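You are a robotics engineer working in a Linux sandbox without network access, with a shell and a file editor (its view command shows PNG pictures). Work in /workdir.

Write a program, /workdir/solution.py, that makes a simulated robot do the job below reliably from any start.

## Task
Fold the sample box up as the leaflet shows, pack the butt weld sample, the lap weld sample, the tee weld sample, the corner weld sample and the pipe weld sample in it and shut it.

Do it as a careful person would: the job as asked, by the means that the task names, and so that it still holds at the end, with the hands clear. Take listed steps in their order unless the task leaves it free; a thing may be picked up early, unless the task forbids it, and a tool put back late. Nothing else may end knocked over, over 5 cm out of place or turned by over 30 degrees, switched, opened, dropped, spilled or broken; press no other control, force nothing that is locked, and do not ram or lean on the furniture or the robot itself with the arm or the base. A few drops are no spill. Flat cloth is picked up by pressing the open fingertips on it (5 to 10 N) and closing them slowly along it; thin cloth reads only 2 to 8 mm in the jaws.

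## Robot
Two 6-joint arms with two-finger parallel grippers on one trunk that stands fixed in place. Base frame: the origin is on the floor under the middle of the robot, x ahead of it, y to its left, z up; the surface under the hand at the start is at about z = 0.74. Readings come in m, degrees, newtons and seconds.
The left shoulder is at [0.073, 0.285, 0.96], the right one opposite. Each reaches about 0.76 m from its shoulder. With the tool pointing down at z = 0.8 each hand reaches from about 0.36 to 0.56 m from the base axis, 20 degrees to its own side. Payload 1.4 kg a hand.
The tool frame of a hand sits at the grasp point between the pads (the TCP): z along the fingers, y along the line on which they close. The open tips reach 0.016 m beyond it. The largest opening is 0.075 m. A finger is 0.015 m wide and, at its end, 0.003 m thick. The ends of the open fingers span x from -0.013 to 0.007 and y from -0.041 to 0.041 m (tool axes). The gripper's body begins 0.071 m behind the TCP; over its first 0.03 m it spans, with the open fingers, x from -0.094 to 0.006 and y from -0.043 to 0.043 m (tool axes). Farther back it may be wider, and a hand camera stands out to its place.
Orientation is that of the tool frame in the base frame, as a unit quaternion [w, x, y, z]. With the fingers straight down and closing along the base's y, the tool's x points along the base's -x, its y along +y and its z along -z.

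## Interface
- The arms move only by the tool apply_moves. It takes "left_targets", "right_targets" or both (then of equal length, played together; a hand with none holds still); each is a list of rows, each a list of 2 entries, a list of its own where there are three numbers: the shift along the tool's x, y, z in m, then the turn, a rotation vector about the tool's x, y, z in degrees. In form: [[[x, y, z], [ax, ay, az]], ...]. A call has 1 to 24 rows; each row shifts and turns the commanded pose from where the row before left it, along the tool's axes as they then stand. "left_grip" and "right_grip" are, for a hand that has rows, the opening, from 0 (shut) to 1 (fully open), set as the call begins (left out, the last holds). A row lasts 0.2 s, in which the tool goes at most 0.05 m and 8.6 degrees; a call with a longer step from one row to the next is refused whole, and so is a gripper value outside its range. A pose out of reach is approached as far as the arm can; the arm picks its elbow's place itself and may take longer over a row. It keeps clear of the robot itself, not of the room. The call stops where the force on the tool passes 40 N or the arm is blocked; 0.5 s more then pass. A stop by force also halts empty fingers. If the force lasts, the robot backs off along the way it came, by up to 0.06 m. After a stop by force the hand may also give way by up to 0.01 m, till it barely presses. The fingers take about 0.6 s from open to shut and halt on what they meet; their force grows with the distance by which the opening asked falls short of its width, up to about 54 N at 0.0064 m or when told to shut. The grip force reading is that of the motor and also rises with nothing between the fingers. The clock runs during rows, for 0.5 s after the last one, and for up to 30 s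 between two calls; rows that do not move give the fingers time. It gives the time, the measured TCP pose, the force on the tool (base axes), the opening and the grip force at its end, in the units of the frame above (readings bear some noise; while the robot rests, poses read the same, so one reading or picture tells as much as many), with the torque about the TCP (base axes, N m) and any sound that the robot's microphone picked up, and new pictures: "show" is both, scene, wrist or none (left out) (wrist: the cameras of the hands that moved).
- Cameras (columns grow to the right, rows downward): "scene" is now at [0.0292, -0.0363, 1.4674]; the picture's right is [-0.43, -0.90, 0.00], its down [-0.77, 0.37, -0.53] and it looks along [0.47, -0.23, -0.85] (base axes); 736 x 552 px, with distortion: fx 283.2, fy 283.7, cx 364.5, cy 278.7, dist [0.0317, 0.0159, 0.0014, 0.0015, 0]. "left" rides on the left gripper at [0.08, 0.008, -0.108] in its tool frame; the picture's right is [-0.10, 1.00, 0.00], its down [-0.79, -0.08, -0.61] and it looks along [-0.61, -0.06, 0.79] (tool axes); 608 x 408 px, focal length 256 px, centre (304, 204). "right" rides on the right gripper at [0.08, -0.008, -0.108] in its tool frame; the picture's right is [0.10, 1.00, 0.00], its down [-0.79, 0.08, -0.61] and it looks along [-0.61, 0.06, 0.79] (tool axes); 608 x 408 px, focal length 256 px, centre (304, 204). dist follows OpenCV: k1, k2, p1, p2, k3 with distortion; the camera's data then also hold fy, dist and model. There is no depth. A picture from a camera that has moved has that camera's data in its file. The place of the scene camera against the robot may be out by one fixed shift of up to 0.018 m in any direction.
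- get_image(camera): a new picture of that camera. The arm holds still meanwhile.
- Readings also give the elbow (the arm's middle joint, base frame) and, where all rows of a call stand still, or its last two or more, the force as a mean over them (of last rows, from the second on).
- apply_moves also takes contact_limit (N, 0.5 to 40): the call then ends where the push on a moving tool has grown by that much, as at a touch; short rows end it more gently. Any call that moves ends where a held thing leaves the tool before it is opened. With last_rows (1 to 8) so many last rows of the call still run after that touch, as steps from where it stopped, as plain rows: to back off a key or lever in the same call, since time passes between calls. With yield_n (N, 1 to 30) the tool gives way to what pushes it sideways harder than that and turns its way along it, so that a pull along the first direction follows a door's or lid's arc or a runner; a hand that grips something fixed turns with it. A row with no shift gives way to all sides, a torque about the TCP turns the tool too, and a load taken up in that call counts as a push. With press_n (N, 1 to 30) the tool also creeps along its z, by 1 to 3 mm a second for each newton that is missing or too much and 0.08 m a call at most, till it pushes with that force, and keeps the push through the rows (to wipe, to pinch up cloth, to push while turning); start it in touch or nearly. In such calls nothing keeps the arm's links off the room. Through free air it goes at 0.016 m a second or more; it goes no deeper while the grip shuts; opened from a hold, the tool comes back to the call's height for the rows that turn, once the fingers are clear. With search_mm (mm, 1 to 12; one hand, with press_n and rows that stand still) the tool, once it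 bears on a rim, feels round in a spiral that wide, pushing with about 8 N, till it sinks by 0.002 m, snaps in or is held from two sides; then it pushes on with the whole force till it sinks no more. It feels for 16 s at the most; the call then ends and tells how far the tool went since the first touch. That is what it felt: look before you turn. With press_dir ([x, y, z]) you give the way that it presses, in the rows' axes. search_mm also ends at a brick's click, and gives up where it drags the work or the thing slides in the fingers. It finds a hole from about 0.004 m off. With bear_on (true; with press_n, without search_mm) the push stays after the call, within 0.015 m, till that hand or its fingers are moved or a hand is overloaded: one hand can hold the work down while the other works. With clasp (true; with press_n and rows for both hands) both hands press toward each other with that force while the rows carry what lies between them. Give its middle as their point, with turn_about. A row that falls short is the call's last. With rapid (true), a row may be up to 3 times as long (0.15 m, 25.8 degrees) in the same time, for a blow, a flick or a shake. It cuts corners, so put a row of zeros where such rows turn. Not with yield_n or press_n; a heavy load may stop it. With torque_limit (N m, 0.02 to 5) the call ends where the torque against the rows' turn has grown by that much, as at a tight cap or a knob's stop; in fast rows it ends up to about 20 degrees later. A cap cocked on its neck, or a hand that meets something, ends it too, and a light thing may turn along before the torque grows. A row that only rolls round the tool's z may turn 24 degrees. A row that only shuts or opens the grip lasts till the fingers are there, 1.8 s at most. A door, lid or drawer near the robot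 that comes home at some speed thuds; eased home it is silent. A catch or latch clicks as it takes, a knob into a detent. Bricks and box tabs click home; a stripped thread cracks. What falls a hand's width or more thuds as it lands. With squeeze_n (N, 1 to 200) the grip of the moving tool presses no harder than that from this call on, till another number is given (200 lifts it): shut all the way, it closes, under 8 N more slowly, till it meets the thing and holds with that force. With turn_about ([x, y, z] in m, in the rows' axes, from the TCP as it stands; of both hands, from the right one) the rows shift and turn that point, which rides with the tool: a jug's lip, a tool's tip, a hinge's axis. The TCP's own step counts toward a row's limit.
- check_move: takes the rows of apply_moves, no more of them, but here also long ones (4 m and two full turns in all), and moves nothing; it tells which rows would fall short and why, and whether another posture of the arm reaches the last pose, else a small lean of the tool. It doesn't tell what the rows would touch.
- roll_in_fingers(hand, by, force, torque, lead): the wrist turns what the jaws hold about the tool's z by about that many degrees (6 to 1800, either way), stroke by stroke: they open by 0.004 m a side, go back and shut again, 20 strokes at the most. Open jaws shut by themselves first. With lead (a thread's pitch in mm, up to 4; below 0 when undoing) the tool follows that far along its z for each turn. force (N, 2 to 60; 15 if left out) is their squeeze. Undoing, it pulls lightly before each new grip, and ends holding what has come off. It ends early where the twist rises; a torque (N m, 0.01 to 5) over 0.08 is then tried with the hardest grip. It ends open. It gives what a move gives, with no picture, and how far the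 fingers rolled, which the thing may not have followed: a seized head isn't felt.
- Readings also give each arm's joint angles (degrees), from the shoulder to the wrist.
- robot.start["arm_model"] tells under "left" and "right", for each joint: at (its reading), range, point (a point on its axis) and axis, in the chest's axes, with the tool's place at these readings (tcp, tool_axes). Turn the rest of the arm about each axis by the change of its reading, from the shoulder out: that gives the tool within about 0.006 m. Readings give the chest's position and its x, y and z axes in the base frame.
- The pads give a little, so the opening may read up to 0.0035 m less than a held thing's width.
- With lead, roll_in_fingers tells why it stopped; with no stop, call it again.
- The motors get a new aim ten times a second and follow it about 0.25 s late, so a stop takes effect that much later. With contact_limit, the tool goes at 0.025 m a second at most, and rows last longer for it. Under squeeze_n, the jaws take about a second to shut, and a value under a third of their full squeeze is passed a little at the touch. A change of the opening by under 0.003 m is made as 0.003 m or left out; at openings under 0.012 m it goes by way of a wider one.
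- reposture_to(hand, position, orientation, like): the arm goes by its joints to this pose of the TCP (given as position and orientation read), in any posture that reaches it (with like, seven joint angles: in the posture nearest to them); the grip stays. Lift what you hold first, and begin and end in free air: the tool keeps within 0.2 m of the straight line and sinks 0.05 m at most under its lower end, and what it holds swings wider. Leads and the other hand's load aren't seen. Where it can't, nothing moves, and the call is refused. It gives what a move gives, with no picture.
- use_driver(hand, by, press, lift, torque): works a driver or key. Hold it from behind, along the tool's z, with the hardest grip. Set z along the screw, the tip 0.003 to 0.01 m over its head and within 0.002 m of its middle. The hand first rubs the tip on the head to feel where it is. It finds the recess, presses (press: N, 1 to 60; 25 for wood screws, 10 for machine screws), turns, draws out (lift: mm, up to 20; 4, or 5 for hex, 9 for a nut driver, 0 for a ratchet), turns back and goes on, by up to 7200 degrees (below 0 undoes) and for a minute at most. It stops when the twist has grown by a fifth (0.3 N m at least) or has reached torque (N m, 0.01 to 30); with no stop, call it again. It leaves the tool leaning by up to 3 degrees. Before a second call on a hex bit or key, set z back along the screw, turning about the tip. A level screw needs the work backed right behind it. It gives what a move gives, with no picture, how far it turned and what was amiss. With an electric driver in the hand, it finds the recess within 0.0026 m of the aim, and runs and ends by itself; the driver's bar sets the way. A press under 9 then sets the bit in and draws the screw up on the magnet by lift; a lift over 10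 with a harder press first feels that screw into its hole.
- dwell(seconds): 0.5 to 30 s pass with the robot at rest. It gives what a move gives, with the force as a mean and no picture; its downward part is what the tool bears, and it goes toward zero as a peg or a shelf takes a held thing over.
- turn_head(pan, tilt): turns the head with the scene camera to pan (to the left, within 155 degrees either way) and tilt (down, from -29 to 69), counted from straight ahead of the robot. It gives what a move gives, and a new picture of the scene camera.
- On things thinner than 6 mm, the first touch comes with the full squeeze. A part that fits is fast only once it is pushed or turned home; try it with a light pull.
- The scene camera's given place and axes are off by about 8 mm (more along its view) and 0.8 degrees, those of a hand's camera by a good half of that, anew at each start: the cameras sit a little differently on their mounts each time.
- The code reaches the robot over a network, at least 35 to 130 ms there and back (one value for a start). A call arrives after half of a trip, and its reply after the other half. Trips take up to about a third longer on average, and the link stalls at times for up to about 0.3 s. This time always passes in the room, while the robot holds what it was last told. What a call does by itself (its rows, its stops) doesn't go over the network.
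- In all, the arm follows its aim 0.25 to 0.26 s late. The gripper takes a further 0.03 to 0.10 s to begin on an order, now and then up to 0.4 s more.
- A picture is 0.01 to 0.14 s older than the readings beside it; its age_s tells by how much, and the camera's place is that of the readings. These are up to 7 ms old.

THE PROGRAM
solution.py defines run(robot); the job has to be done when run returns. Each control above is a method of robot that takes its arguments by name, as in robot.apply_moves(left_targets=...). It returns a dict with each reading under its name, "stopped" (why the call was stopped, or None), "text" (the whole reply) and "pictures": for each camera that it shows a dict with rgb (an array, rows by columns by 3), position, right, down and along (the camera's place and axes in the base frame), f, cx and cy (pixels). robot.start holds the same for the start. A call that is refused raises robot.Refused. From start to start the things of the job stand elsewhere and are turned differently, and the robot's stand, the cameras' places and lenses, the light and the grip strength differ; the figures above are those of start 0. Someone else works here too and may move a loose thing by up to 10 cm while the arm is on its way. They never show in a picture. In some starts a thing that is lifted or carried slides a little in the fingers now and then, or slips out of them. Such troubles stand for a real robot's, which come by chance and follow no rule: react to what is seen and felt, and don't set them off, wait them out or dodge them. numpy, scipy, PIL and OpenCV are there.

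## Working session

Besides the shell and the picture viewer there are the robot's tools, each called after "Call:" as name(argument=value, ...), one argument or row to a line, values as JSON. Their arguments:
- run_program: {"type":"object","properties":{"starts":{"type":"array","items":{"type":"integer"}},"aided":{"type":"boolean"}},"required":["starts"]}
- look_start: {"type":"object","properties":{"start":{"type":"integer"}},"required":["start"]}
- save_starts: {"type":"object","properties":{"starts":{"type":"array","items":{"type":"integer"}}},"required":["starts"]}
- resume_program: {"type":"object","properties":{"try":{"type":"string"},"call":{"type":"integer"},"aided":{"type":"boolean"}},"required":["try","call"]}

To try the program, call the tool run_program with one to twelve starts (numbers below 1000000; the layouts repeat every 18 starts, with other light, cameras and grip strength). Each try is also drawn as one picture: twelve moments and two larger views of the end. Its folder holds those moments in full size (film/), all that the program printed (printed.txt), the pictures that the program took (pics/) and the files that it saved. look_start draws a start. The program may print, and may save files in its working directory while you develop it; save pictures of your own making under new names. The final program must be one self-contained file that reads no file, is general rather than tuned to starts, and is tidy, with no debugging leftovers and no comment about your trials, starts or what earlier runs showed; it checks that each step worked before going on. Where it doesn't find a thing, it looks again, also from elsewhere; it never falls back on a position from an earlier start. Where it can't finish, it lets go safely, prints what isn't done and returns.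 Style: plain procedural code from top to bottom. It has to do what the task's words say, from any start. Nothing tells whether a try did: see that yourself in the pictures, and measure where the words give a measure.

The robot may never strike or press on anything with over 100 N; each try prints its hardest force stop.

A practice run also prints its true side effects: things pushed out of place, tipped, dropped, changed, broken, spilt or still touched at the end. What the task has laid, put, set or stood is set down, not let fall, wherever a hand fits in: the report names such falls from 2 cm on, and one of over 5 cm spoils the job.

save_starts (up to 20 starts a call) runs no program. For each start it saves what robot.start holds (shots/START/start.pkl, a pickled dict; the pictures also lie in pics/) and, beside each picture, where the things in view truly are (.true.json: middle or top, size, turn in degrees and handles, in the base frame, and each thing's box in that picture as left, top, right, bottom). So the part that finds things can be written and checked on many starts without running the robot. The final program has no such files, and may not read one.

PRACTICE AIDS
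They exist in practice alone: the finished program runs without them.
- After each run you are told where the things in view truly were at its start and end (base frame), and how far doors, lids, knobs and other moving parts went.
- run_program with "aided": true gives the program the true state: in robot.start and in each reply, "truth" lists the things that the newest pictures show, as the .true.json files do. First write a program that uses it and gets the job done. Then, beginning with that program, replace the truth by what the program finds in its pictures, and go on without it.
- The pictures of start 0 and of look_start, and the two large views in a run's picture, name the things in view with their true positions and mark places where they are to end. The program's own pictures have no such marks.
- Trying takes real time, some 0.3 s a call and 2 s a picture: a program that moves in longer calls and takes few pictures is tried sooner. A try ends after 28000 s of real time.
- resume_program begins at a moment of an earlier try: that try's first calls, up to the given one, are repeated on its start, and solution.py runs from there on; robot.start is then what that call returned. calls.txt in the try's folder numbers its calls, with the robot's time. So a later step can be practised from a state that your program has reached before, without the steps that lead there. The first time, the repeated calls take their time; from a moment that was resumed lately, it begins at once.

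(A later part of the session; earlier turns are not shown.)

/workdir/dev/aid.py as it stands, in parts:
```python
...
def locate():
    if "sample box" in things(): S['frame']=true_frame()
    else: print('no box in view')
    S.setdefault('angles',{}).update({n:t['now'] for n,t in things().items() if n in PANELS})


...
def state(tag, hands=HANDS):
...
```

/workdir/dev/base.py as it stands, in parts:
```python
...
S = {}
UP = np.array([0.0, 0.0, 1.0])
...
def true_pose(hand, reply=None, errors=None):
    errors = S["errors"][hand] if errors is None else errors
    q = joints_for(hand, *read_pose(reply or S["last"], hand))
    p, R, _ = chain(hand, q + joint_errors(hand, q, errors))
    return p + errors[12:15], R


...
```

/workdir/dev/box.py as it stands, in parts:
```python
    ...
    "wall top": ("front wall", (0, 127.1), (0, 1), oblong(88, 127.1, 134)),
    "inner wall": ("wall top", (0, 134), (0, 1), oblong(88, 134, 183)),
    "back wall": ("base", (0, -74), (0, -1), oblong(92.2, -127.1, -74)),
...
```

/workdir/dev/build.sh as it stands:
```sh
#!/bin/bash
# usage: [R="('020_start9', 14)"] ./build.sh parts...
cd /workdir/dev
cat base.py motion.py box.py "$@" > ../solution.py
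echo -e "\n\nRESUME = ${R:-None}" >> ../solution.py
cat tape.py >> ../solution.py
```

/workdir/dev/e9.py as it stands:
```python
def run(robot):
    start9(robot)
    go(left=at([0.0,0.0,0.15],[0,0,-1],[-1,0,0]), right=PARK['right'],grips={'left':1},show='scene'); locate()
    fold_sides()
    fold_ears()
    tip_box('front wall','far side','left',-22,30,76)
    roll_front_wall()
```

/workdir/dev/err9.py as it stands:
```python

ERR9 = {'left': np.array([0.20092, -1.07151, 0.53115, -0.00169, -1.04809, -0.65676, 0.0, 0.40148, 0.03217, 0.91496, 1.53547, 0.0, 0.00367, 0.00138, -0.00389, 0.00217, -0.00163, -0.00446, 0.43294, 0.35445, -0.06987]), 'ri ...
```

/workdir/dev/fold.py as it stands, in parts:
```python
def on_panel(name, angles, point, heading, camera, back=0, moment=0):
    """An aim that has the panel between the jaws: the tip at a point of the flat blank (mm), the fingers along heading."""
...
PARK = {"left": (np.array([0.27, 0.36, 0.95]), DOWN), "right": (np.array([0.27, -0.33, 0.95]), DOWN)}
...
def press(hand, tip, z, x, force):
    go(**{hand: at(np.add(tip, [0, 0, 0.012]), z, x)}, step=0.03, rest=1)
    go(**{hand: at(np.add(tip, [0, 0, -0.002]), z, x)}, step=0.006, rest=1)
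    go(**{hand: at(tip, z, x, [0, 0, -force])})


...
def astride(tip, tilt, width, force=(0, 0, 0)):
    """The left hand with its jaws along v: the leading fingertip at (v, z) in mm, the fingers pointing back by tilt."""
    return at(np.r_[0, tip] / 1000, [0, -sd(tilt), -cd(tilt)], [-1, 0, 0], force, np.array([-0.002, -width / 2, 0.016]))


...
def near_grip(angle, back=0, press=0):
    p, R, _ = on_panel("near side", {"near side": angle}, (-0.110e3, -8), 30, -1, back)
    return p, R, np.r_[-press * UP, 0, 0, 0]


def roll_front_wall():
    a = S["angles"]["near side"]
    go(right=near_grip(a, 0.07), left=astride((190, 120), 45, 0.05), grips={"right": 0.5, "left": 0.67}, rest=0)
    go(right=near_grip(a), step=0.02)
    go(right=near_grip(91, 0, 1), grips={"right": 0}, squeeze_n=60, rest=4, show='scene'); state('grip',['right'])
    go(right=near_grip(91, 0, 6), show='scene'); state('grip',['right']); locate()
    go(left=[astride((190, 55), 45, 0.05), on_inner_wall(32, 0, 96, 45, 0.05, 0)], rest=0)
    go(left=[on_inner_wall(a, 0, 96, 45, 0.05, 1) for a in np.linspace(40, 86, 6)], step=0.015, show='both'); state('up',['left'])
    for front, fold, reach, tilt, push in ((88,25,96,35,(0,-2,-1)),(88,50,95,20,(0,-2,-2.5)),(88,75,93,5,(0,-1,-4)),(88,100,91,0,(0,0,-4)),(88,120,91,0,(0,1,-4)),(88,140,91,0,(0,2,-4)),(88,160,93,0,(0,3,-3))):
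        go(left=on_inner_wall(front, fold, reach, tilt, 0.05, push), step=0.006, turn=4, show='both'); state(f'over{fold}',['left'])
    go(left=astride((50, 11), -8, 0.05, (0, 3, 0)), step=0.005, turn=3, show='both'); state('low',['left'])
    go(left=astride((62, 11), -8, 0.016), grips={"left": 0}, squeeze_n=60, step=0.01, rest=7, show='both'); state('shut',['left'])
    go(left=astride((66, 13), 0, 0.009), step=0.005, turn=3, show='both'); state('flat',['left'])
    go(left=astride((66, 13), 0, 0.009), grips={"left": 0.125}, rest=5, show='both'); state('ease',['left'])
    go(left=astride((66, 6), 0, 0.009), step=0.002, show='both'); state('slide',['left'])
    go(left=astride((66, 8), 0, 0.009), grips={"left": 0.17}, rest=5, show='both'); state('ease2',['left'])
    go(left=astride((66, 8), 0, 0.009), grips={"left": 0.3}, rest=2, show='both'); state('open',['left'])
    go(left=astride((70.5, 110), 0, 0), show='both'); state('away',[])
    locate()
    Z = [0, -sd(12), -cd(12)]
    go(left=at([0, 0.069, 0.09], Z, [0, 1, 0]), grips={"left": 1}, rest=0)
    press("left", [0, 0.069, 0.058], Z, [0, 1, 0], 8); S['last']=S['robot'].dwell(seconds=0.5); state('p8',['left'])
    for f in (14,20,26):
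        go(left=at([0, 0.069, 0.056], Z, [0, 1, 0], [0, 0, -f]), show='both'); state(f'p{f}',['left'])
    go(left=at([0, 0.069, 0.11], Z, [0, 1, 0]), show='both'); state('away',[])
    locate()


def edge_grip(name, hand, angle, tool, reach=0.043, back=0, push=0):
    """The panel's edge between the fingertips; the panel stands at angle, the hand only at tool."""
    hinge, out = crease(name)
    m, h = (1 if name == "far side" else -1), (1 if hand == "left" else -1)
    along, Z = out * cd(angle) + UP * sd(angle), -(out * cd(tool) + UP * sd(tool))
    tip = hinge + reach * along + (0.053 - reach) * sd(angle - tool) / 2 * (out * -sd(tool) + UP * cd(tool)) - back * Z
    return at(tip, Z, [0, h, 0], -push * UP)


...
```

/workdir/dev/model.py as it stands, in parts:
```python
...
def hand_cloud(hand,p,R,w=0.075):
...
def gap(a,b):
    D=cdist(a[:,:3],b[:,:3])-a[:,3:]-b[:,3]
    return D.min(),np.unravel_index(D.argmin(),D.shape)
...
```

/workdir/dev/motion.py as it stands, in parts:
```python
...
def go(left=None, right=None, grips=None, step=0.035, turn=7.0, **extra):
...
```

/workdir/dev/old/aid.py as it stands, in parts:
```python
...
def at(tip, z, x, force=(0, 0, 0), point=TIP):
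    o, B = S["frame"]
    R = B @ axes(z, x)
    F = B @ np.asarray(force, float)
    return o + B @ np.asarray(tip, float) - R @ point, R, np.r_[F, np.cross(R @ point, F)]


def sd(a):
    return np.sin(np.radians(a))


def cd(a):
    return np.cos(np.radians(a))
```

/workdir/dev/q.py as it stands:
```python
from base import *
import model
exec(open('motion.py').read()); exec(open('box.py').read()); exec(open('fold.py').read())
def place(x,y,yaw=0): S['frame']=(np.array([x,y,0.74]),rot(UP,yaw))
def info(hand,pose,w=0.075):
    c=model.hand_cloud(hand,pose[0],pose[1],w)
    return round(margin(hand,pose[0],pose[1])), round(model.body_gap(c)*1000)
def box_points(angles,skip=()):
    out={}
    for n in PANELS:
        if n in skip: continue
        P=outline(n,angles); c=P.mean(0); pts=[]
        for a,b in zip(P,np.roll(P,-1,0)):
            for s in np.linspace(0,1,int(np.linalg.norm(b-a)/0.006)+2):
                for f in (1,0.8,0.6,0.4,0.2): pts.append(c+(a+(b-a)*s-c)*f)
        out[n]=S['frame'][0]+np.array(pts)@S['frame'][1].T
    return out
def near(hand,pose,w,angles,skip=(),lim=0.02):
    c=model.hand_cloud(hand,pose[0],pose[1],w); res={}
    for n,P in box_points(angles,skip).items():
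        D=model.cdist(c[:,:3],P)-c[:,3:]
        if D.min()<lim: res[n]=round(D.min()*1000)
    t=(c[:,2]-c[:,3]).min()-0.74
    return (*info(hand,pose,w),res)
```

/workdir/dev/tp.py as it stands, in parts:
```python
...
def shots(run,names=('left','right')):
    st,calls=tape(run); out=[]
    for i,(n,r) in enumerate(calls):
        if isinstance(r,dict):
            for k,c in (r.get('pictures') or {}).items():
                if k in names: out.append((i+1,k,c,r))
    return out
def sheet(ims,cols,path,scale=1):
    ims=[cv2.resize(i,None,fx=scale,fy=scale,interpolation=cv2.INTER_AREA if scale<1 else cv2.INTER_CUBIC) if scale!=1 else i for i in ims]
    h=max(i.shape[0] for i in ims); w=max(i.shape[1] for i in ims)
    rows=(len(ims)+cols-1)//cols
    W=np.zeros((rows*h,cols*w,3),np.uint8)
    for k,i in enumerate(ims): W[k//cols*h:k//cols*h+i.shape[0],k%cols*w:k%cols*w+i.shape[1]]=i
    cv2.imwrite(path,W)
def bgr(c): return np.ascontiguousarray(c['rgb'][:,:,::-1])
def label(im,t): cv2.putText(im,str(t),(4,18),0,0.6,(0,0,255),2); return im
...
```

View /workdir/v/a.png

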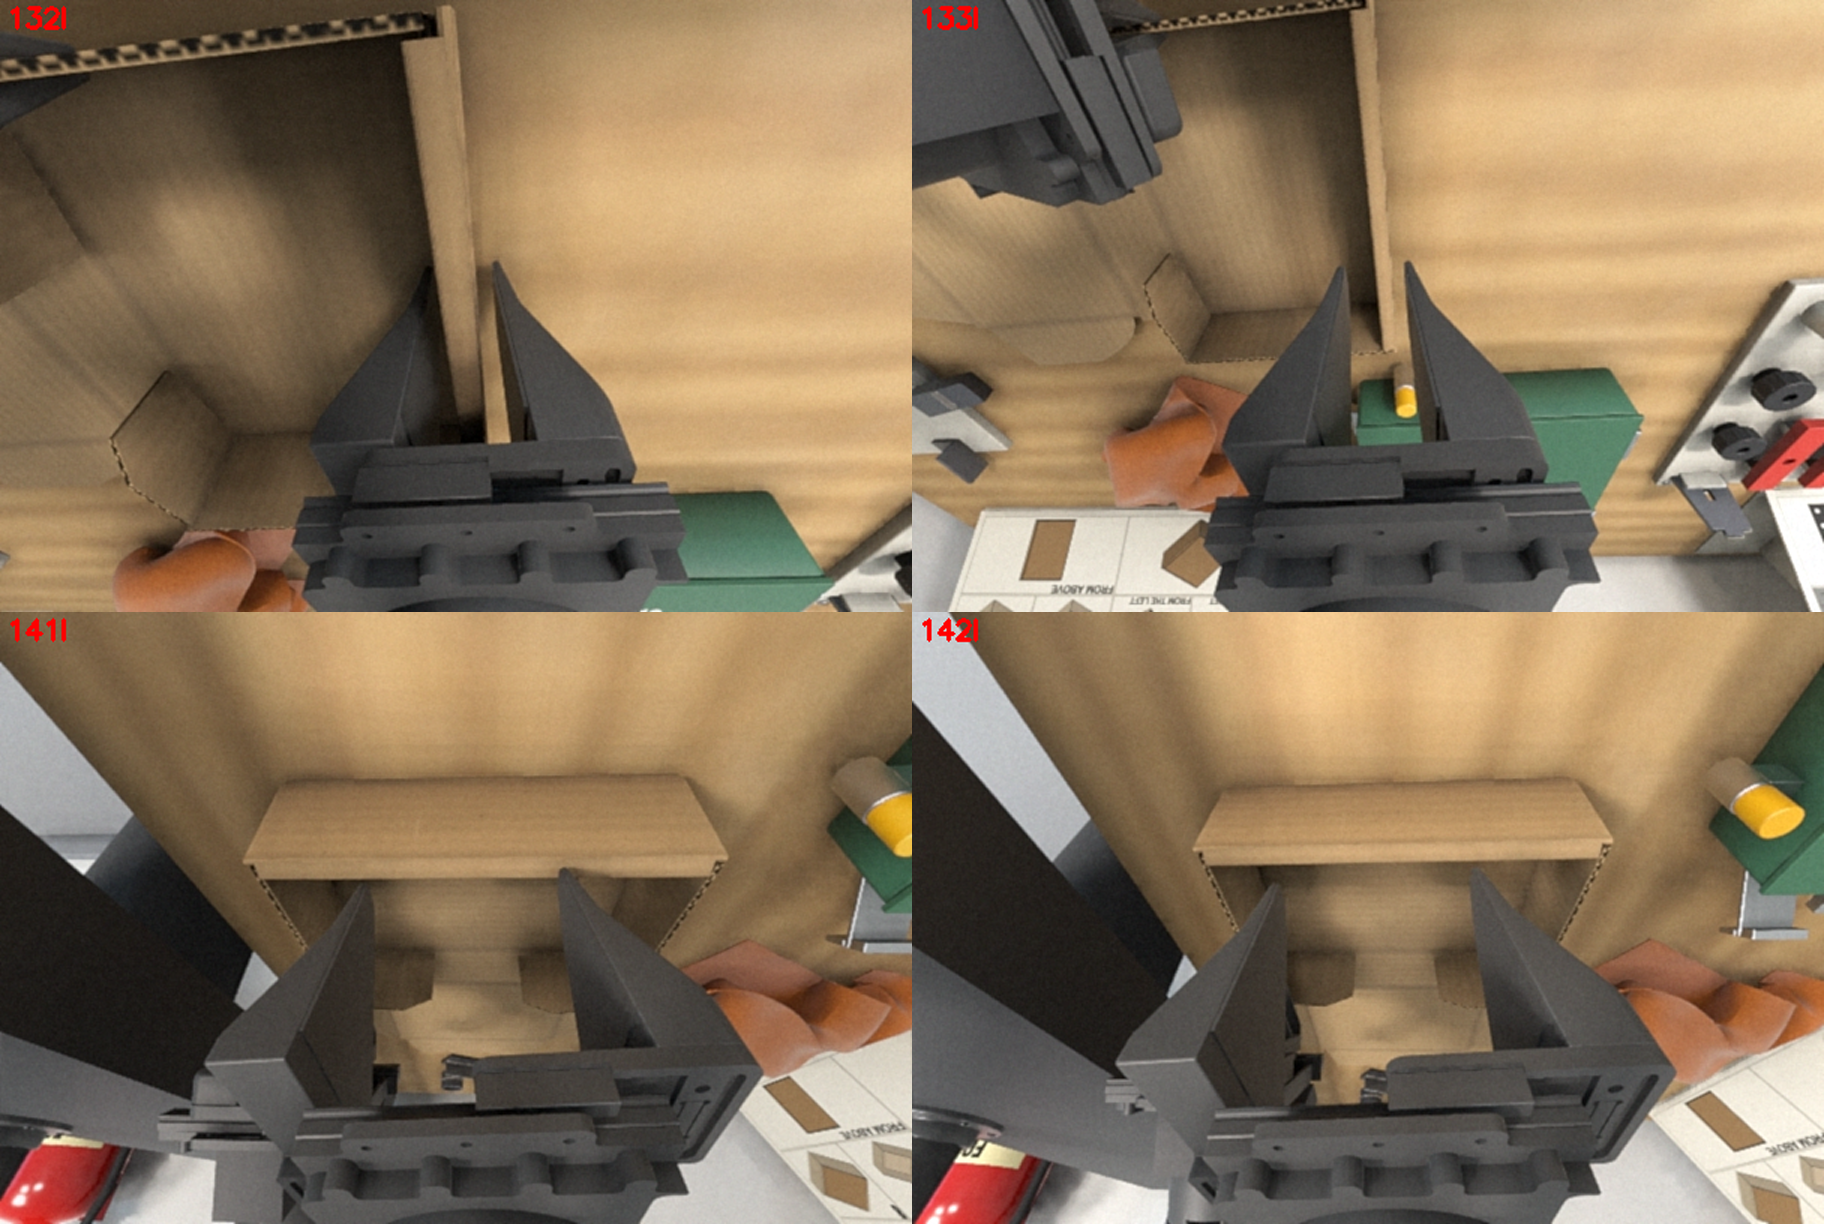

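```bash
cd /workdir/dev; python3 - <<'E'
s=open('/workdir/dev/fold.py').read()
i=s.index("    Z = [0, -sd(12), -cd(12)]"); j=s.index("def edge_grip")
s=s[:i]+'''    go(right=near_grip(90), grips={"right": 0.4}, left=PARK["left"], rest=2)
    go(right=near_grip(90, 0.08), show='scene'); locate()
    peek = at([-0.02, 0.14, 0.05], [0, sd(50), -cd(50)], [0, -1, 0])
    go(right=[(peek[0] + 0.08 * UP, peek[1]), peek], show='wrist'); state('peek',['right'])
    go(right=[(peek[0] + 0.08 * UP, peek[1]), PARK["right"]])
    Z = -UP
    go(left=at([0, 0.070, 0.09], Z, [0, 1, 0]), grips={"left": 1}, rest=0)
    press("left", [0, 0.070, 0.058], Z, [0, 1, 0], 8); S['last']=S['robot'].dwell(seconds=0.5); state('p8',['left'])
    for f in (16,28):
        go(left=at([0, 0.070, 0.056], Z, [0, 1, 0], [0, 0, -f]), show='both'); state(f'p{f}',['left'])
    go(left=[at([0, 0.070, 0.11], Z, [0, 1, 0]), PARK["left"]], show='both'); state('away',[])
    go(right=[(peek[0] + 0.08 * UP, peek[1]), peek], show='wrist'); state('peek',['right'])
    go(right=[(peek[0] + 0.08 * UP, peek[1]), PARK["right"]])
    locate()


'''+s[j:]
open('/workdir/dev/fold.py','w').write(s)
E
R="('039_start9',133)" ./build.sh aid.py err9.py fold.py e9.py
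```

```text
(no output)
```

Call:
resume_program(
  try="039_start9",
  call=133,
  aided=true,
)

```text
start 9: the program ran to its end; ended at 337 s after 15 calls; force stops 0; side effects: none; picture: runs/041_start9/film.png
truly, at the start (base frame, m): sample box middle [0.332, 0.153, 0.741], turned 178.0 degrees; butt weld sample middle [0.486, -0.196, 0.754], turned 4.0 degrees; sample box inside top [0.331, 0.151, 0.743], turned 178.0 degrees; lap weld sample middle [0.457, -0.309, 0.758], turned 74.0 degrees; tee weld sample middle [0.312, -0.214, 0.752], turned -38.0 degrees; corner weld sample middle [0.583, -0.265, 0.762], turned -3.0 degrees; pipe weld sample middle [0.293, -0.288, 0.752], turned 67.0 degrees; sample box lid flap middle [0.319, -0.134, 0.741], turned to 0.0 degrees (shut 90.0, open 0.0); sample box right back ear middle [0.209, 0.058, 0.741], turned to 0.0 degrees (shut 90.0, open 0.0); sample box back wall middle [0.327, 0.052, 0.741], turned to -0.0 degrees (shut 90.0, open 0.0); sample box right lid wing middle [0.216, -0.042, 0.741], turned to 0.0 degrees (shut 90.0, open 0.0); sample box right side middle [0.214, 0.158, 0.741], turned to -0.0 degrees (shut 90.0, open 0.0); sample box lid middle [0.323, -0.043, 0.741], turned to 0.0 degrees (shut 90.0, open 0.0); sample box left back ear middle [0.445, 0.048, 0.741], turned to 0.0 degrees (shut 90.0, open 0.0); sample box left lid wing middle [0.43, -0.051, 0.741], turned to 0.0 degrees (shut 90.0, open 0.0); sample box right front ear middle [0.218, 0.258, 0.741], turned to -0.0 degrees (shut 90.0, open 0.0)
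truly, at the end (base frame, m): sample box middle [0.329, 0.147, 0.741], turned 180.0 degrees; butt weld sample middle [0.486, -0.196, 0.754], turned 4.0 degrees; sample box inside top [0.329, 0.145, 0.743], turned 180.0 degrees; lap weld sample middle [0.457, -0.309, 0.758], turned 74.0 degrees; tee weld sample middle [0.31, -0.221, 0.752], turned -28.0 degrees; corner weld sample middle [0.583, -0.265, 0.762], turned -3.0 degrees; pipe weld sample middle [0.293, -0.288, 0.752], turned 67.0 degrees; sample box wall top middle [0.33, 0.218, 0.796], turned to 70.0 degrees (shut 90.0, open 0.0); sample box front wall middle [0.33, 0.221, 0.768], turned to 89.7 degrees (shut 90.0, open 0.0); sample box inner wall middle [0.33, 0.214, 0.771], turned to 107.9 degrees (shut 90.0, open 0.0); sample box right side middle [0.238, 0.147, 0.768], turned to 89.7 degrees (shut 90.0, open 0.0); sample box lid flap middle [0.328, -0.14, 0.745], turned to 0.6 degrees (shut 90.0, open 0.0); stop pin middle [0.45, 0.534, 0.774], turned -90.0 degrees; locking pin middle [0.488, 0.225, 0.769], turned 0.0 degrees; sample box left side middle [0.422, 0.146, 0.768], turned to 88.3 degrees (shut 90.0, open 0.0); stop pin middle [0.45, 0.59, 0.774], turned -90.0 degrees
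truly, parts that move: sample box lid flap turns from 90 (shut) to 0 (open) degrees: 0 at the start, 0 to 0.6 on the way, 0.6 at the end; sample box right back ear turns from 90 (shut) to 0 (open) degrees: 0 at the start, 0 to 83.3 on the way, 83.3 at the end; sample box back wall turns from 90 (shut) to 0 (open) degrees: -0 at the start, -0 to 2.1 on the way, 1.8 at the end; sample box right lid wing turns from 90 (shut) to 0 (open) degrees: 0 at the start, 0 to 0.7 on the way, 0.7 at the end; sample box right side turns from 90 (shut) to 0 (open) degrees: -0 at the start, -0 to 90 on the way, 89.7 at the end; sample box lid turns from 90 (shut) to 0 (open) degrees: 0 at the start, -1.1 to 0 on the way, -1.1 at the end; sample box left back ear turns from 90 (shut) to 0 (open) degrees: 0 at the start, 0 to 82.7 on the way, 82.7 at the end; sample box left lid wing turns from 90 (shut) to 0 (open) degrees: 0 at the start, 0 to 0 on the way, 0 at the end
=========== resumed at 133
[away] #133 t=296.4 box=[330 146 741] yaw=0 tilt=0 | backW=2  Fbe=83  Ffe=90  Fside=88  frontW=90  innerW=109  Nbe=83  Nfe=90  Nside=90  top=70
[peek] #136 t=303.4 box=[330 148 741] yaw=-1 tilt=0 | backW=2  Fbe=83  Fside=88  frontW=90  innerW=109  Nfe=90  Nside=90  top=70
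      r tip=[-20.4 137.7  46.8] aim=[-20. 140.  50.] rot=[-0.7  0.3  0. ] F=[-0.4  0.6  0.9] w=0.0303 m=45
[p8] #142 t=316.9 box=[330 148 741] yaw=-1 tilt=0 | backW=2  Fbe=83  Fside=88  frontW=90  innerW=108  Nfe=90  Nside=90  top=70
      l tip=[-4.5 67.2 57.2] aim=[ 0. 70. 58.] rot=[-0.2  0.9 -0.5] F=[-2.2  0.1 12.7] w=0.0748 m=50
[p16] #143 t=318.2 box=[331 148 741] yaw=-1 tilt=0 | backW=2  Fbe=83  Fside=88  frontW=90  innerW=108  Nbe=83  Nside=90  top=70
      l tip=[-4.4 67.5 56.4] aim=[ 0. 70. 56.] rot=[ 0.2  0.8 -0.4] F=[-3.8 -0.2 21.1] w=0.0748 m=50
[p28] #144 t=320.1 box=[331 148 741] yaw=-1 tilt=0 | backW=2  Fbe=83  Fside=88  frontW=90  innerW=108  Nbe=83  Nside=90  top=70
      l tip=[-8.3 69.7 52.2] aim=[ 0. 70. 56.] rot=[ 0.5  1.6 -0.3] F=[-4.  -0.5 30.6] w=0.0745 m=50
[away] #146 t=326.3 box=[329 147 741] yaw=0 tilt=0 | Fside=88  frontW=90  innerW=108  Nside=90  top=70
[peek] #147 t=331.5 box=[329 147 741] yaw=0 tilt=0 | backW=2  Fbe=83  Fside=88  frontW=90  innerW=108  Nbe=83  Nside=90  top=70
      r tip=[-22.8 138.4  46. ] aim=[-20. 140.  50.] rot=[-0.8  0.4 -0. ] F=[1.2 0.6 0.3] w=0.0303 m=45
```

```bash
cd /workdir/dev; python3 - <<'E'
from tp import *
sh=shots('041_start9',('right',))
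ims=[label(bgr(c),f'{i}{k[0]}') for i,k,c,r in sh if i>133]
sheet(ims,2,'/workdir/v/a.png',1.5)
E
```

```text
(no output)
```

View /workdir/v/a.png

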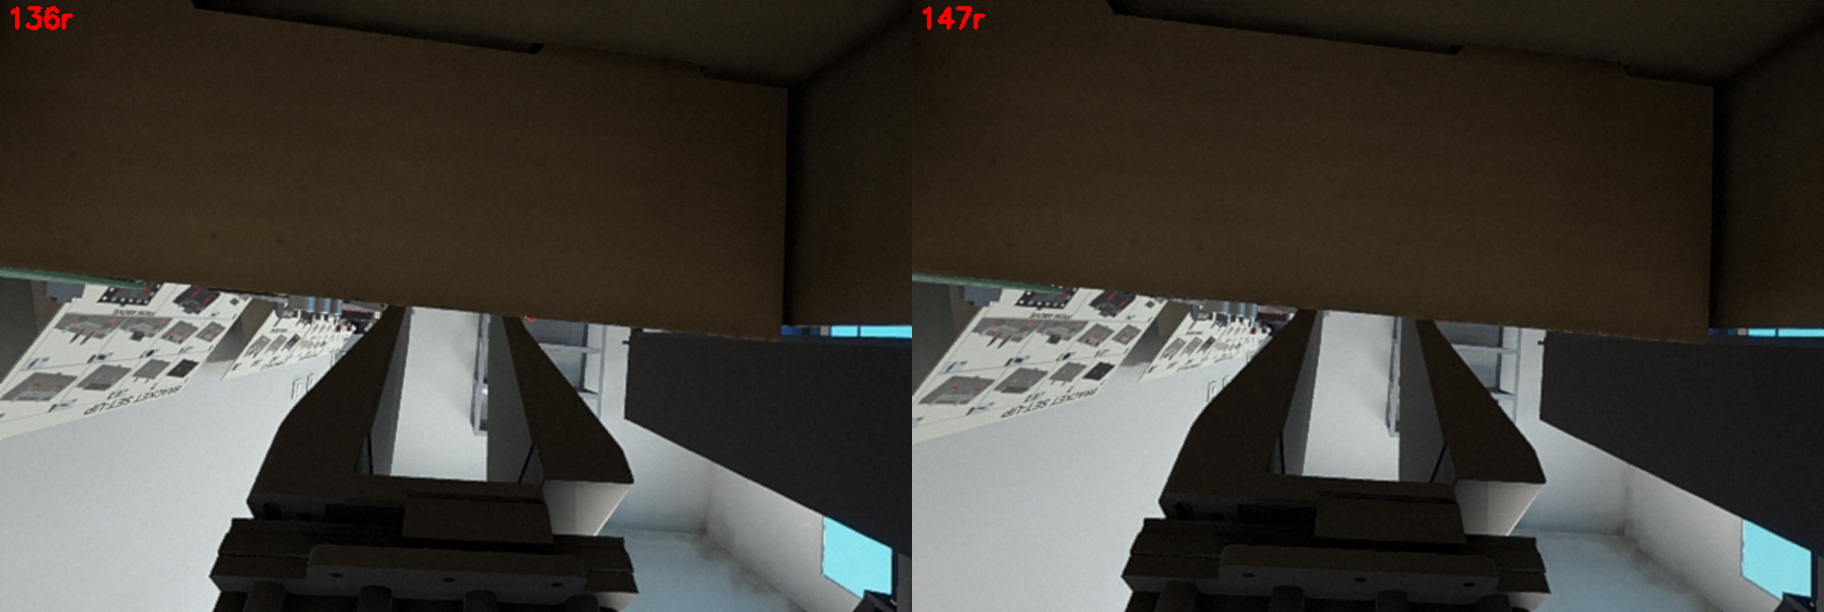

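```bash
cd /workdir/dev; python3 - <<'E'
from tp import *
sh=shots('041_start9',('right',))
ims=[]
for i,k,c,r in sh:
    if i>133:
        im=bgr(c)[0:110,80:608].astype(float)
        im=np.clip(im*4,0,255).astype(np.uint8)[::-1,::-1].copy()
        ims.append(im)
sheet(ims,1,'/workdir/v/a.png',3)
E
```

```text
(no output)
```

View /workdir/v/a.png

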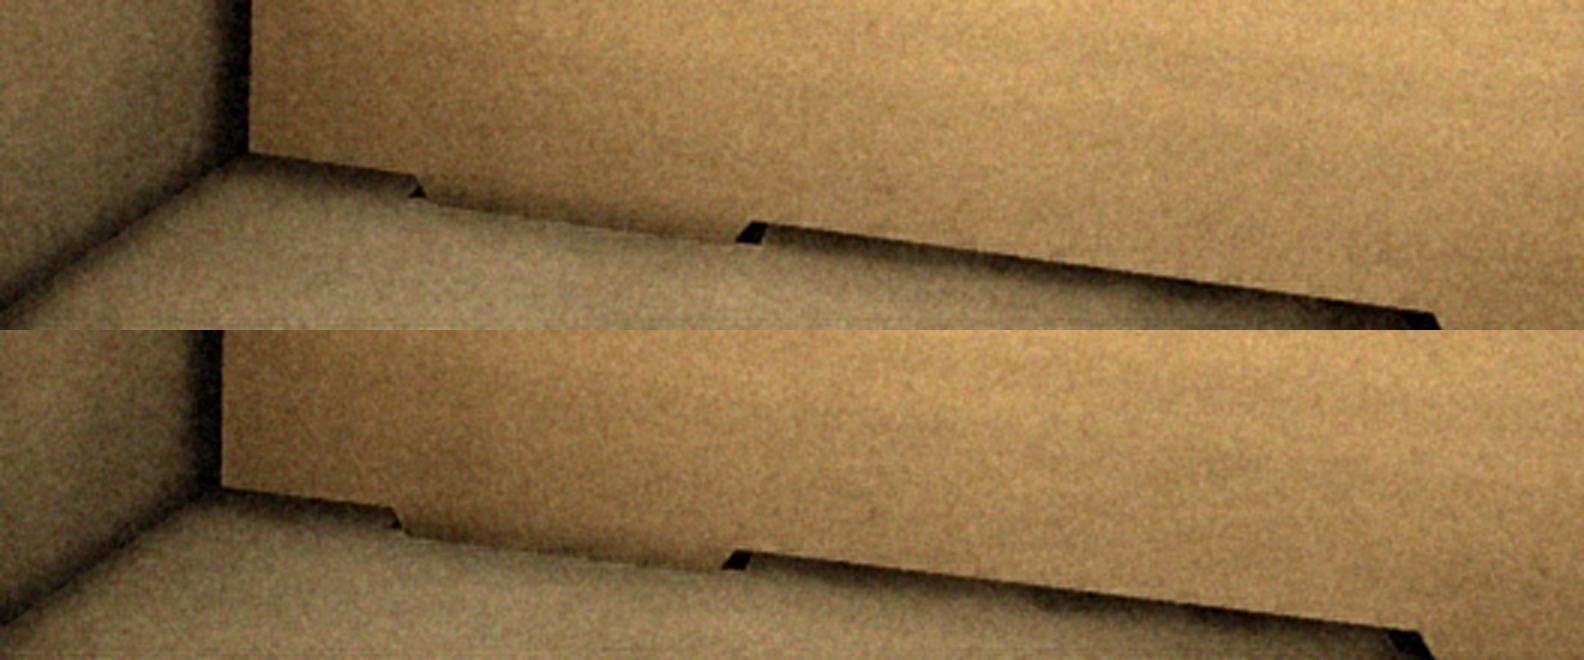

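```bash
cd /workdir/dev; cat >> e9.py <<'E'
    for sq in (10, 18):
        go(left=astride((55, 100), 0, 0.03), grips={"left": 0.4}, rest=0)
        go(left=astride((55, 28), 0, 0.03), step=0.02)
        go(left=astride((70, 28), 0, 0), grips={"left": 0}, squeeze_n=sq, rest=6, show='both'); state(f'sq{sq}',['left']); print(S['last']['left_finger_force'])
        go(left=astride((70, 22), 0, 0, (0, 0, -1.2 * sq)), step=0.003, show='both'); state('slide',['left'])
        go(left=astride((70, 12), 0, 0, (0, 0, -1.2 * sq)), step=0.003, show='both'); state('slide',['left'])
        p, R = true_pose('left')
        go(left=(p, R))
        go(left=(p, R), grips={"left": 0.3}, show='both'); state('open',['left'])
        go(left=astride((70, 100), 0, 0), show='both'); state('away',[]); locate()
E
R="('041_start9',148)" ./build.sh aid.py err9.py fold.py e9.py
```

```text
(no output)
```

Call:
resume_program(
  try="041_start9",
  call=148,
  aided=true,
)

```text
start 9: the program ran to its end; ended at 369 s after 16 calls; force stops 0; side effects: none; picture: runs/042_start9/film.png
truly, at the start (base frame, m): sample box middle [0.332, 0.153, 0.741], turned 178.0 degrees; butt weld sample middle [0.486, -0.196, 0.754], turned 4.0 degrees; sample box inside top [0.331, 0.151, 0.743], turned 178.0 degrees; lap weld sample middle [0.457, -0.309, 0.758], turned 74.0 degrees; tee weld sample middle [0.312, -0.214, 0.752], turned -38.0 degrees; corner weld sample middle [0.583, -0.265, 0.762], turned -3.0 degrees; pipe weld sample middle [0.293, -0.288, 0.752], turned 67.0 degrees; sample box lid flap middle [0.319, -0.134, 0.741], turned to 0.0 degrees (shut 90.0, open 0.0); sample box right back ear middle [0.209, 0.058, 0.741], turned to 0.0 degrees (shut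 90.0, open 0.0); sample box back wall middle [0.327, 0.052, 0.741], turned to -0.0 degrees (shut 90.0, open 0.0); sample box right lid wing middle [0.216, -0.042, 0.741], turned to 0.0 degrees (shut 90.0, open 0.0); sample box right side middle [0.214, 0.158, 0.741], turned to -0.0 degrees (shut 90.0, open 0.0); sample box lid middle [0.323, -0.043, 0.741], turned to 0.0 degrees (shut 90.0, open 0.0); sample box left back ear middle [0.445, 0.048, 0.741], turned to 0.0 degrees (shut 90.0, open 0.0); sample box left lid wing middle [0.43, -0.051, 0.741], turned to 0.0 degrees (shut 90.0, open 0.0); sample box right front ear middle [0.218, 0.258, 0.741], turned to -0.0 degrees (shut 90.0, open 0.0)
truly, at the end (base frame, m): sample box middle [0.332, 0.139, 0.741], turned -180.0 degrees; butt weld sample middle [0.486, -0.196, 0.754], turned 4.0 degrees; sample box inside top [0.332, 0.137, 0.743], turned -180.0 degrees; lap weld sample middle [0.457, -0.309, 0.758], turned 74.0 degrees; tee weld sample middle [0.31, -0.221, 0.752], turned -28.0 degrees; corner weld sample middle [0.583, -0.265, 0.762], turned -3.0 degrees; pipe weld sample middle [0.293, -0.288, 0.752], turned 67.0 degrees; sample box wall top middle [0.331, 0.21, 0.795], turned to 79.4 degrees (shut 90.0, open 0.0); sample box inner wall middle [0.331, 0.206, 0.77], turned to 99.6 degrees (shut 90.0, open 0.0); sample box front wall middle [0.331, 0.213, 0.768], turned to 89.6 degrees (shut 90.0, open 0.0); sample box right side middle [0.24, 0.138, 0.768], turned to 88.8 degrees (shut 90.0, open 0.0); sample box left side middle [0.424, 0.139, 0.768], turned to 88.8 degrees (shut 90.0, open 0.0); locking pin middle [0.488, 0.225, 0.769], turned 0.0 degrees; sample box right back ear middle [0.269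, 0.064, 0.769], turned to 83.2 degrees (shut 90.0, open 0.0); sample box left back ear middle [0.395, 0.065, 0.769], turned to 82.6 degrees (shut 90.0, open 0.0); sample box back wall middle [0.333, 0.038, 0.742], turned to 1.6 degrees (shut 90.0, open 0.0)
truly, parts that move: sample box lid flap turns from 90 (shut) to 0 (open) degrees: 0 at the start, 0 to 0.6 on the way, 0.6 at the end; sample box right back ear turns from 90 (shut) to 0 (open) degrees: 0 at the start, 0 to 83.3 on the way, 83.2 at the end; sample box back wall turns from 90 (shut) to 0 (open) degrees: -0 at the start, -0 to 2.1 on the way, 1.6 at the end; sample box right lid wing turns from 90 (shut) to 0 (open) degrees: 0 at the start, 0 to 0.7 on the way, 0.7 at the end; sample box right side turns from 90 (shut) to 0 (open) degrees: -0 at the start, -0 to 90 on the way, 88.8 at the end; sample box lid turns from 90 (shut) to 0 (open) degrees: 0 at the start, -1.1 to 0 on the way, -1.1 at the end; sample box left back ear turns from 90 (shut) to 0 (open) degrees: 0 at the start, 0 to 82.7 on the way, 82.6 at the end; sample box left lid wing turns from 90 (shut) to 0 (open) degrees: 0 at the start, 0 to 1.1 on the way, 1.1 at the end
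=========== resumed at 148
[sq10] #151 t=344.8 box=[329 145 741] yaw=0 tilt=0 | Fbe=83  Ffe=90  Fside=88  frontW=90  innerW=108  Nbe=83  Nfe=90  Nside=90  top=70
      l tip=[-4.3 68.  25.7] aim=[-2. 70. 28.] rot=[0.2 0.6 0.3] F=[-0.9 -0.1  1.2] w=0.0102 m=55
6.8
[slide] #152 t=346.6 box=[330 145 741] yaw=0 tilt=0 | Fbe=83  Ffe=90  Fside=88  frontW=90  innerW=108  Nbe=83  Nfe=90  Nside=88  top=70
      l tip=[-4.3 68.7 16.7] aim=[-2. 70. 22.] rot=[0.3 0.5 0.1] F=[-0.2  0.1 10.2] w=0.0105 m=54
[slide] #153 t=348.4 box=[330 145 741] yaw=0 tilt=0 | Fbe=83  Ffe=90  Fside=88  frontW=90  innerW=109  Nbe=83  Nfe=90  Nside=88  top=70
      l tip=[-4.5 68.4  7.3] aim=[-2. 70. 12.] rot=[0.3 0.5 0.1] F=[ 1.3  0.8 10.6] w=0.0105 m=54
[open] #155 t=351.6 box=[331 143 741] yaw=0 tilt=0 | Fbe=83  Ffe=90  Fside=88  frontW=90  innerW=109  Nbe=83  Nfe=90  Nside=88  top=70
      l tip=[-1.6 64.7  9.5] aim=[-5. 68.  7.] rot=[-0.2 -0.2  0.2] F=[ 0.3  0.1 -0.5] w=0.0221 m=54
[away] #156 t=353.2 box=[331 143 741] yaw=0 tilt=0 | Fbe=83  Ffe=90  Fside=88  frontW=90  innerW=109  Nbe=83  Nside=88  top=70
[sq18] #159 t=359.1 box=[331 140 741] yaw=0 tilt=0 | Fbe=83  Ffe=90  Fside=88  frontW=90  innerW=110  Nbe=83  Nfe=90  Nside=88  top=70
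      l tip=[-3.4 67.5 25.8] aim=[-2. 70. 28.] rot=[0.1 0.6 0.2] F=[0.7 0.5 2.1] w=0.0088 m=54
26.3
[slide] #160 t=361.6 box=[331 140 741] yaw=0 tilt=0 | Fbe=83  Ffe=90  Fside=89  frontW=90  innerW=102  Nbe=83  Nfe=90  Nside=89  top=78
      l tip=[-3.2 68.3 23.5] aim=[-2. 70. 22.] rot=[0.4 0.6 0.2] F=[-0.6 -0.4 25.7] w=0.0088 m=55
[slide] #161 t=363.4 box=[331 140 741] yaw=0 tilt=0 | Fbe=83  Ffe=90  Fside=89  frontW=90  innerW=100  Nbe=83  Nfe=90  Nside=89  top=80 || heard: click, click
      l tip=[-5.1 68.7 18.1] aim=[-2. 70. 12.] rot=[0.6 1.2 0.2] F=[ 0.5  0.1 29.9] w=0.0092 m=55
[open] #163 t=367.1 box=[332 139 741] yaw=0 tilt=0 | Fbe=83  Ffe=90  Fside=89  frontW=90  innerW=100  Nbe=83  Nside=89  top=79
      l tip=[-1.3 65.3 22.5] aim=[-5. 69. 18.] rot=[-0.6 -0.7  0.2] F=[-1.1  0.5 -0.3] w=0.0228 m=55
[away] #164 t=368.7 box=[332 139 741] yaw=0 tilt=0 | Fbe=83  Ffe=90  Fside=89  frontW=90  innerW=100  Nbe=83  Nside=89  top=79
```

```bash
cd /workdir/dev; sed -i 's/"inner wall": ("wall top", (0, 134), (0, 1), oblong(88, 134, 183))/"inner wall": ("wall top", (0, 134), (0, 1), oblong(88, 134, 185.5))/' box.py; cat > t3.py <<'E'
from q import *
place(0.335,0.14)
base={'far side':89,'near side':89,'far front ear':90,'far back ear':83,'near front ear':90,'near back ear':83,'front wall':90,'wall top':85,'inner wall':95}
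hold=astride((70,25),0,0); H=model.hand_cloud('left',hold[0],hold[1],0.01)
for name,m in (('far wing',1),('near wing',-1)):
  for b in (35,50,70):
    for head in (0,15,30):
      for cam in (-1,1):
        out=[]
        for a in (0,40,80,120,152):
            ang=dict(base,**{'back wall':b,name:a})
            g=on_panel(name,ang,(116*m,-222),90+head*m,cam)
            mg,body,res=near('right',g,0.003,ang,skip=(name,),lim=0.005)
            out.append(f"{mg}/{body}/{round(1000*model.gap(H,model.hand_cloud('right',g[0],g[1],0.003))[0])}{res if res else ''}")
        print(name,b,head,cam,' '.join(out))
E
python3 t3.py
```

```text
far wing 35 0 -1 -36/207/218{'lid': 2, 'flap': 2} -46/192/205{'lid': 2, 'flap': 2} -5/214/199{'lid': 2, 'flap': 4} 35/215/200{'lid': 2, 'flap': 1} 35/165/207{'lid': 2, 'flap': 2}
far wing 35 0 1 35/201/218 36/216/203 38/234/196 33/191/198{'flap': 5} 0/145/206{'lid': 1, 'flap': 2}
far wing 35 15 -1 -61/231/218{'lid': 2, 'flap': 3} -31/216/204{'lid': 2, 'flap': 3} -1/219/193{'lid': 2, 'flap': 4} 29/206/199{'lid': 2, 'flap': 3} 49/140/206{'lid': 2, 'flap': 2}
far wing 35 15 1 21/224/218 29/245/196 50/242/166 40/181/176 13/124/204{'lid': 5, 'flap': 2}
far wing 35 30 -1 -41/229/217 -22/245/203 -1/228/156{'flap': 3} 23/196/185{'lid': 5, 'flap': 4} 39/119/206{'lid': 3, 'flap': 1}
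far wing 35 30 1 -21/172/216 -11/186/172 33/250/137 45/171/150 22/106/182{'flap': 2}
far wing 50 0 -1 -32/210/189{'lid': 2, 'flap': 2} -51/201/174{'lid': 2, 'flap': 2} -9/216/166{'lid': 2, 'flap': 4} 31/225/168{'lid': 2, 'flap': 1} 51/187/177{'lid': 2, 'flap': 2}
far wing 50 0 1 47/215/190 46/225/165 51/245/138 37/207/146{'flap': 5} 4/160/176{'lid': 1, 'flap': 2}
far wing 50 15 -1 -47/235/190{'lid': 3, 'flap': 3} -41/230/173{'lid': 3, 'flap': 3} -9/228/132{'lid': 3, 'flap': 4} 25/217/155{'lid': 3, 'flap': 3} 54/160/176{'lid': 2, 'flap': 2}
far wing 50 15 1 12/221/190 11/226/144 31/254/108 43/193/121 14/137/169{'lid': 5, 'flap': 2}
far wing 50 30 -1 -61/233/189 -35/243/152 -10/243/94{'flap': 3} 19/206/124{'lid': 5, 'flap': 4} 47/134/176{'lid': 3, 'flap': 1}
far wing 50 30 1 -18/180/189 -15/184/121 8/226/81 49/178/93 21/117/142{'flap': 2}
far wing 70 0 -1 -24/223/128{'lid': 2, 'flap': 2} -59/218/119{'lid': 2, 'flap': 2} -17/231/82{'lid': 2, 'flap': 4} 23/240/91{'lid': 2, 'flap': 1} 33/208/120{'lid': 2, 'flap': 2}
far wing 70 0 1 19/234/129 11/215/89 20/239/56 31/216/64{'flap': 5} 12/180/100{'lid': 1, 'flap': 2}
far wing 70 15 -1 -33/249/131{'lid': 2, 'flap': 3} -55/241/102{'lid': 2, 'flap': 3} -19/248/46{'lid': 2, 'flap': 4} 18/227/62{'lid': 2, 'flap': 3} 42/176/112{'lid': 2, 'flap': 2}
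far wing 70 15 1 -8/189/132 -9/182/72 -7/178/27 24/196/36 18/152/85{'lid': 5, 'flap': 2}
far wing 70 30 -1 -43/190/134 -51/186/88 -23/184/10{'flap': 3} 11/204/43{'lid': 5, 'flap': 4} 43/144/104{'lid': 3, 'flap': 1}
far wing 70 30 1 -20/179/134 -21/170/61 -16/162/4 12/177/-5 24/128/60{'flap': 2}
near wing 35 0 -1 -7/-20/240 9/30/228 21/57/212 30/57/208{'flap': 5} 34/36/211{'lid': 1, 'flap': 2}
near wing 35 0 1 19/9/239{'lid': 2, 'flap': 2} 18/42/228{'lid': 2, 'flap': 2} 0/53/214{'lid': 2, 'flap': 4} -42/25/211{'lid': 2, 'flap': 1} -48/30/213{'lid': 2, 'flap': 2}
near wing 35 15 -1 -8/-36/241 11/25/226 31/65/208 47/80/201 39/72/207{'lid': 5, 'flap': 2}
near wing 35 15 1 5/-6/240{'lid': 2, 'flap': 3} 12/29/227{'lid': 2, 'flap': 3} -2/55/213{'lid': 2, 'flap': 4} -32/44/210{'lid': 2, 'flap': 3} -56/54/213{'lid': 2, 'flap': 2}
near wing 35 30 -1 -7/-54/242 17/20/223 43/74/184 46/106/171 35/110/179{'flap': 2}
near wing 35 30 1 -6/-24/242 10/23/226 -7/59/213{'flap': 3} -26/72/186{'lid': 5, 'flap': 4} -40/83/198{'lid': 3, 'flap': 1}
near wing 50 0 -1 -2/24/215 29/56/201 41/88/181 48/77/175{'flap': 5} 48/68/181{'lid': 1, 'flap': 2}
near wing 50 0 1 33/63/213{'lid': 2, 'flap': 2} 31/69/201{'lid': 2, 'flap': 2} -6/66/184{'lid': 2, 'flap': 4} -48/48/180{'lid': 2, 'flap': 1} -42/52/184{'lid': 2, 'flap': 2}
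near wing 50 15 -1 11/9/216 33/48/199 53/88/156 48/107/152 47/106/157{'lid': 5, 'flap': 2}
near wing 50 15 1 21/43/215{'lid': 3, 'flap': 3} 25/65/200{'lid': 3, 'flap': 3} -10/78/184{'lid': 3, 'flap': 4} -42/74/157{'lid': 3, 'flap': 3} -55/81/179{'lid': 2, 'flap': 2}
near wing 50 30 -1 9/-11/217 41/38/181 42/86/108 27/107/101 23/118/128{'flap': 2}
near wing 50 30 1 12/19/216 15/59/199 -15/88/158{'flap': 3} -39/101/121{'lid': 5, 'flap': 4} -57/109/145{'lid': 3, 'flap': 1}
near wing 70 0 -1 5/54/173 45/69/124 44/93/88 42/110/88{'flap': 5} 43/116/101{'lid': 1, 'flap': 2}
near wing 70 0 1 50/67/149{'lid': 2, 'flap': 2} 26/74/159{'lid': 2, 'flap': 2} -15/93/125{'lid': 2, 'flap': 4} -57/85/101{'lid': 2, 'flap': 1} -34/88/124{'lid': 2, 'flap': 2}
near wing 70 15 -1 14/42/177 44/61/111 27/92/43 19/110/39 22/120/80{'lid': 5, 'flap': 2}
near wing 70 15 1 51/67/163{'lid': 2, 'flap': 3} 17/74/138{'lid': 2, 'flap': 3} -20/93/105{'lid': 2, 'flap': 4} -54/105/67{'lid': 2, 'flap': 3} -41/110/101{'lid': 2, 'flap': 2}
near wing 70 30 -1 21/26/178 35/50/114 8/90/17 -9/111/-9 -3/121/54{'flap': 2}
near wing 70 30 1 43/59/176 8/72/120 -26/92/78{'flap': 3} -53/109/42{'lid': 5, 'flap': 4} -50/118/71{'lid': 3, 'flap': 1}
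```

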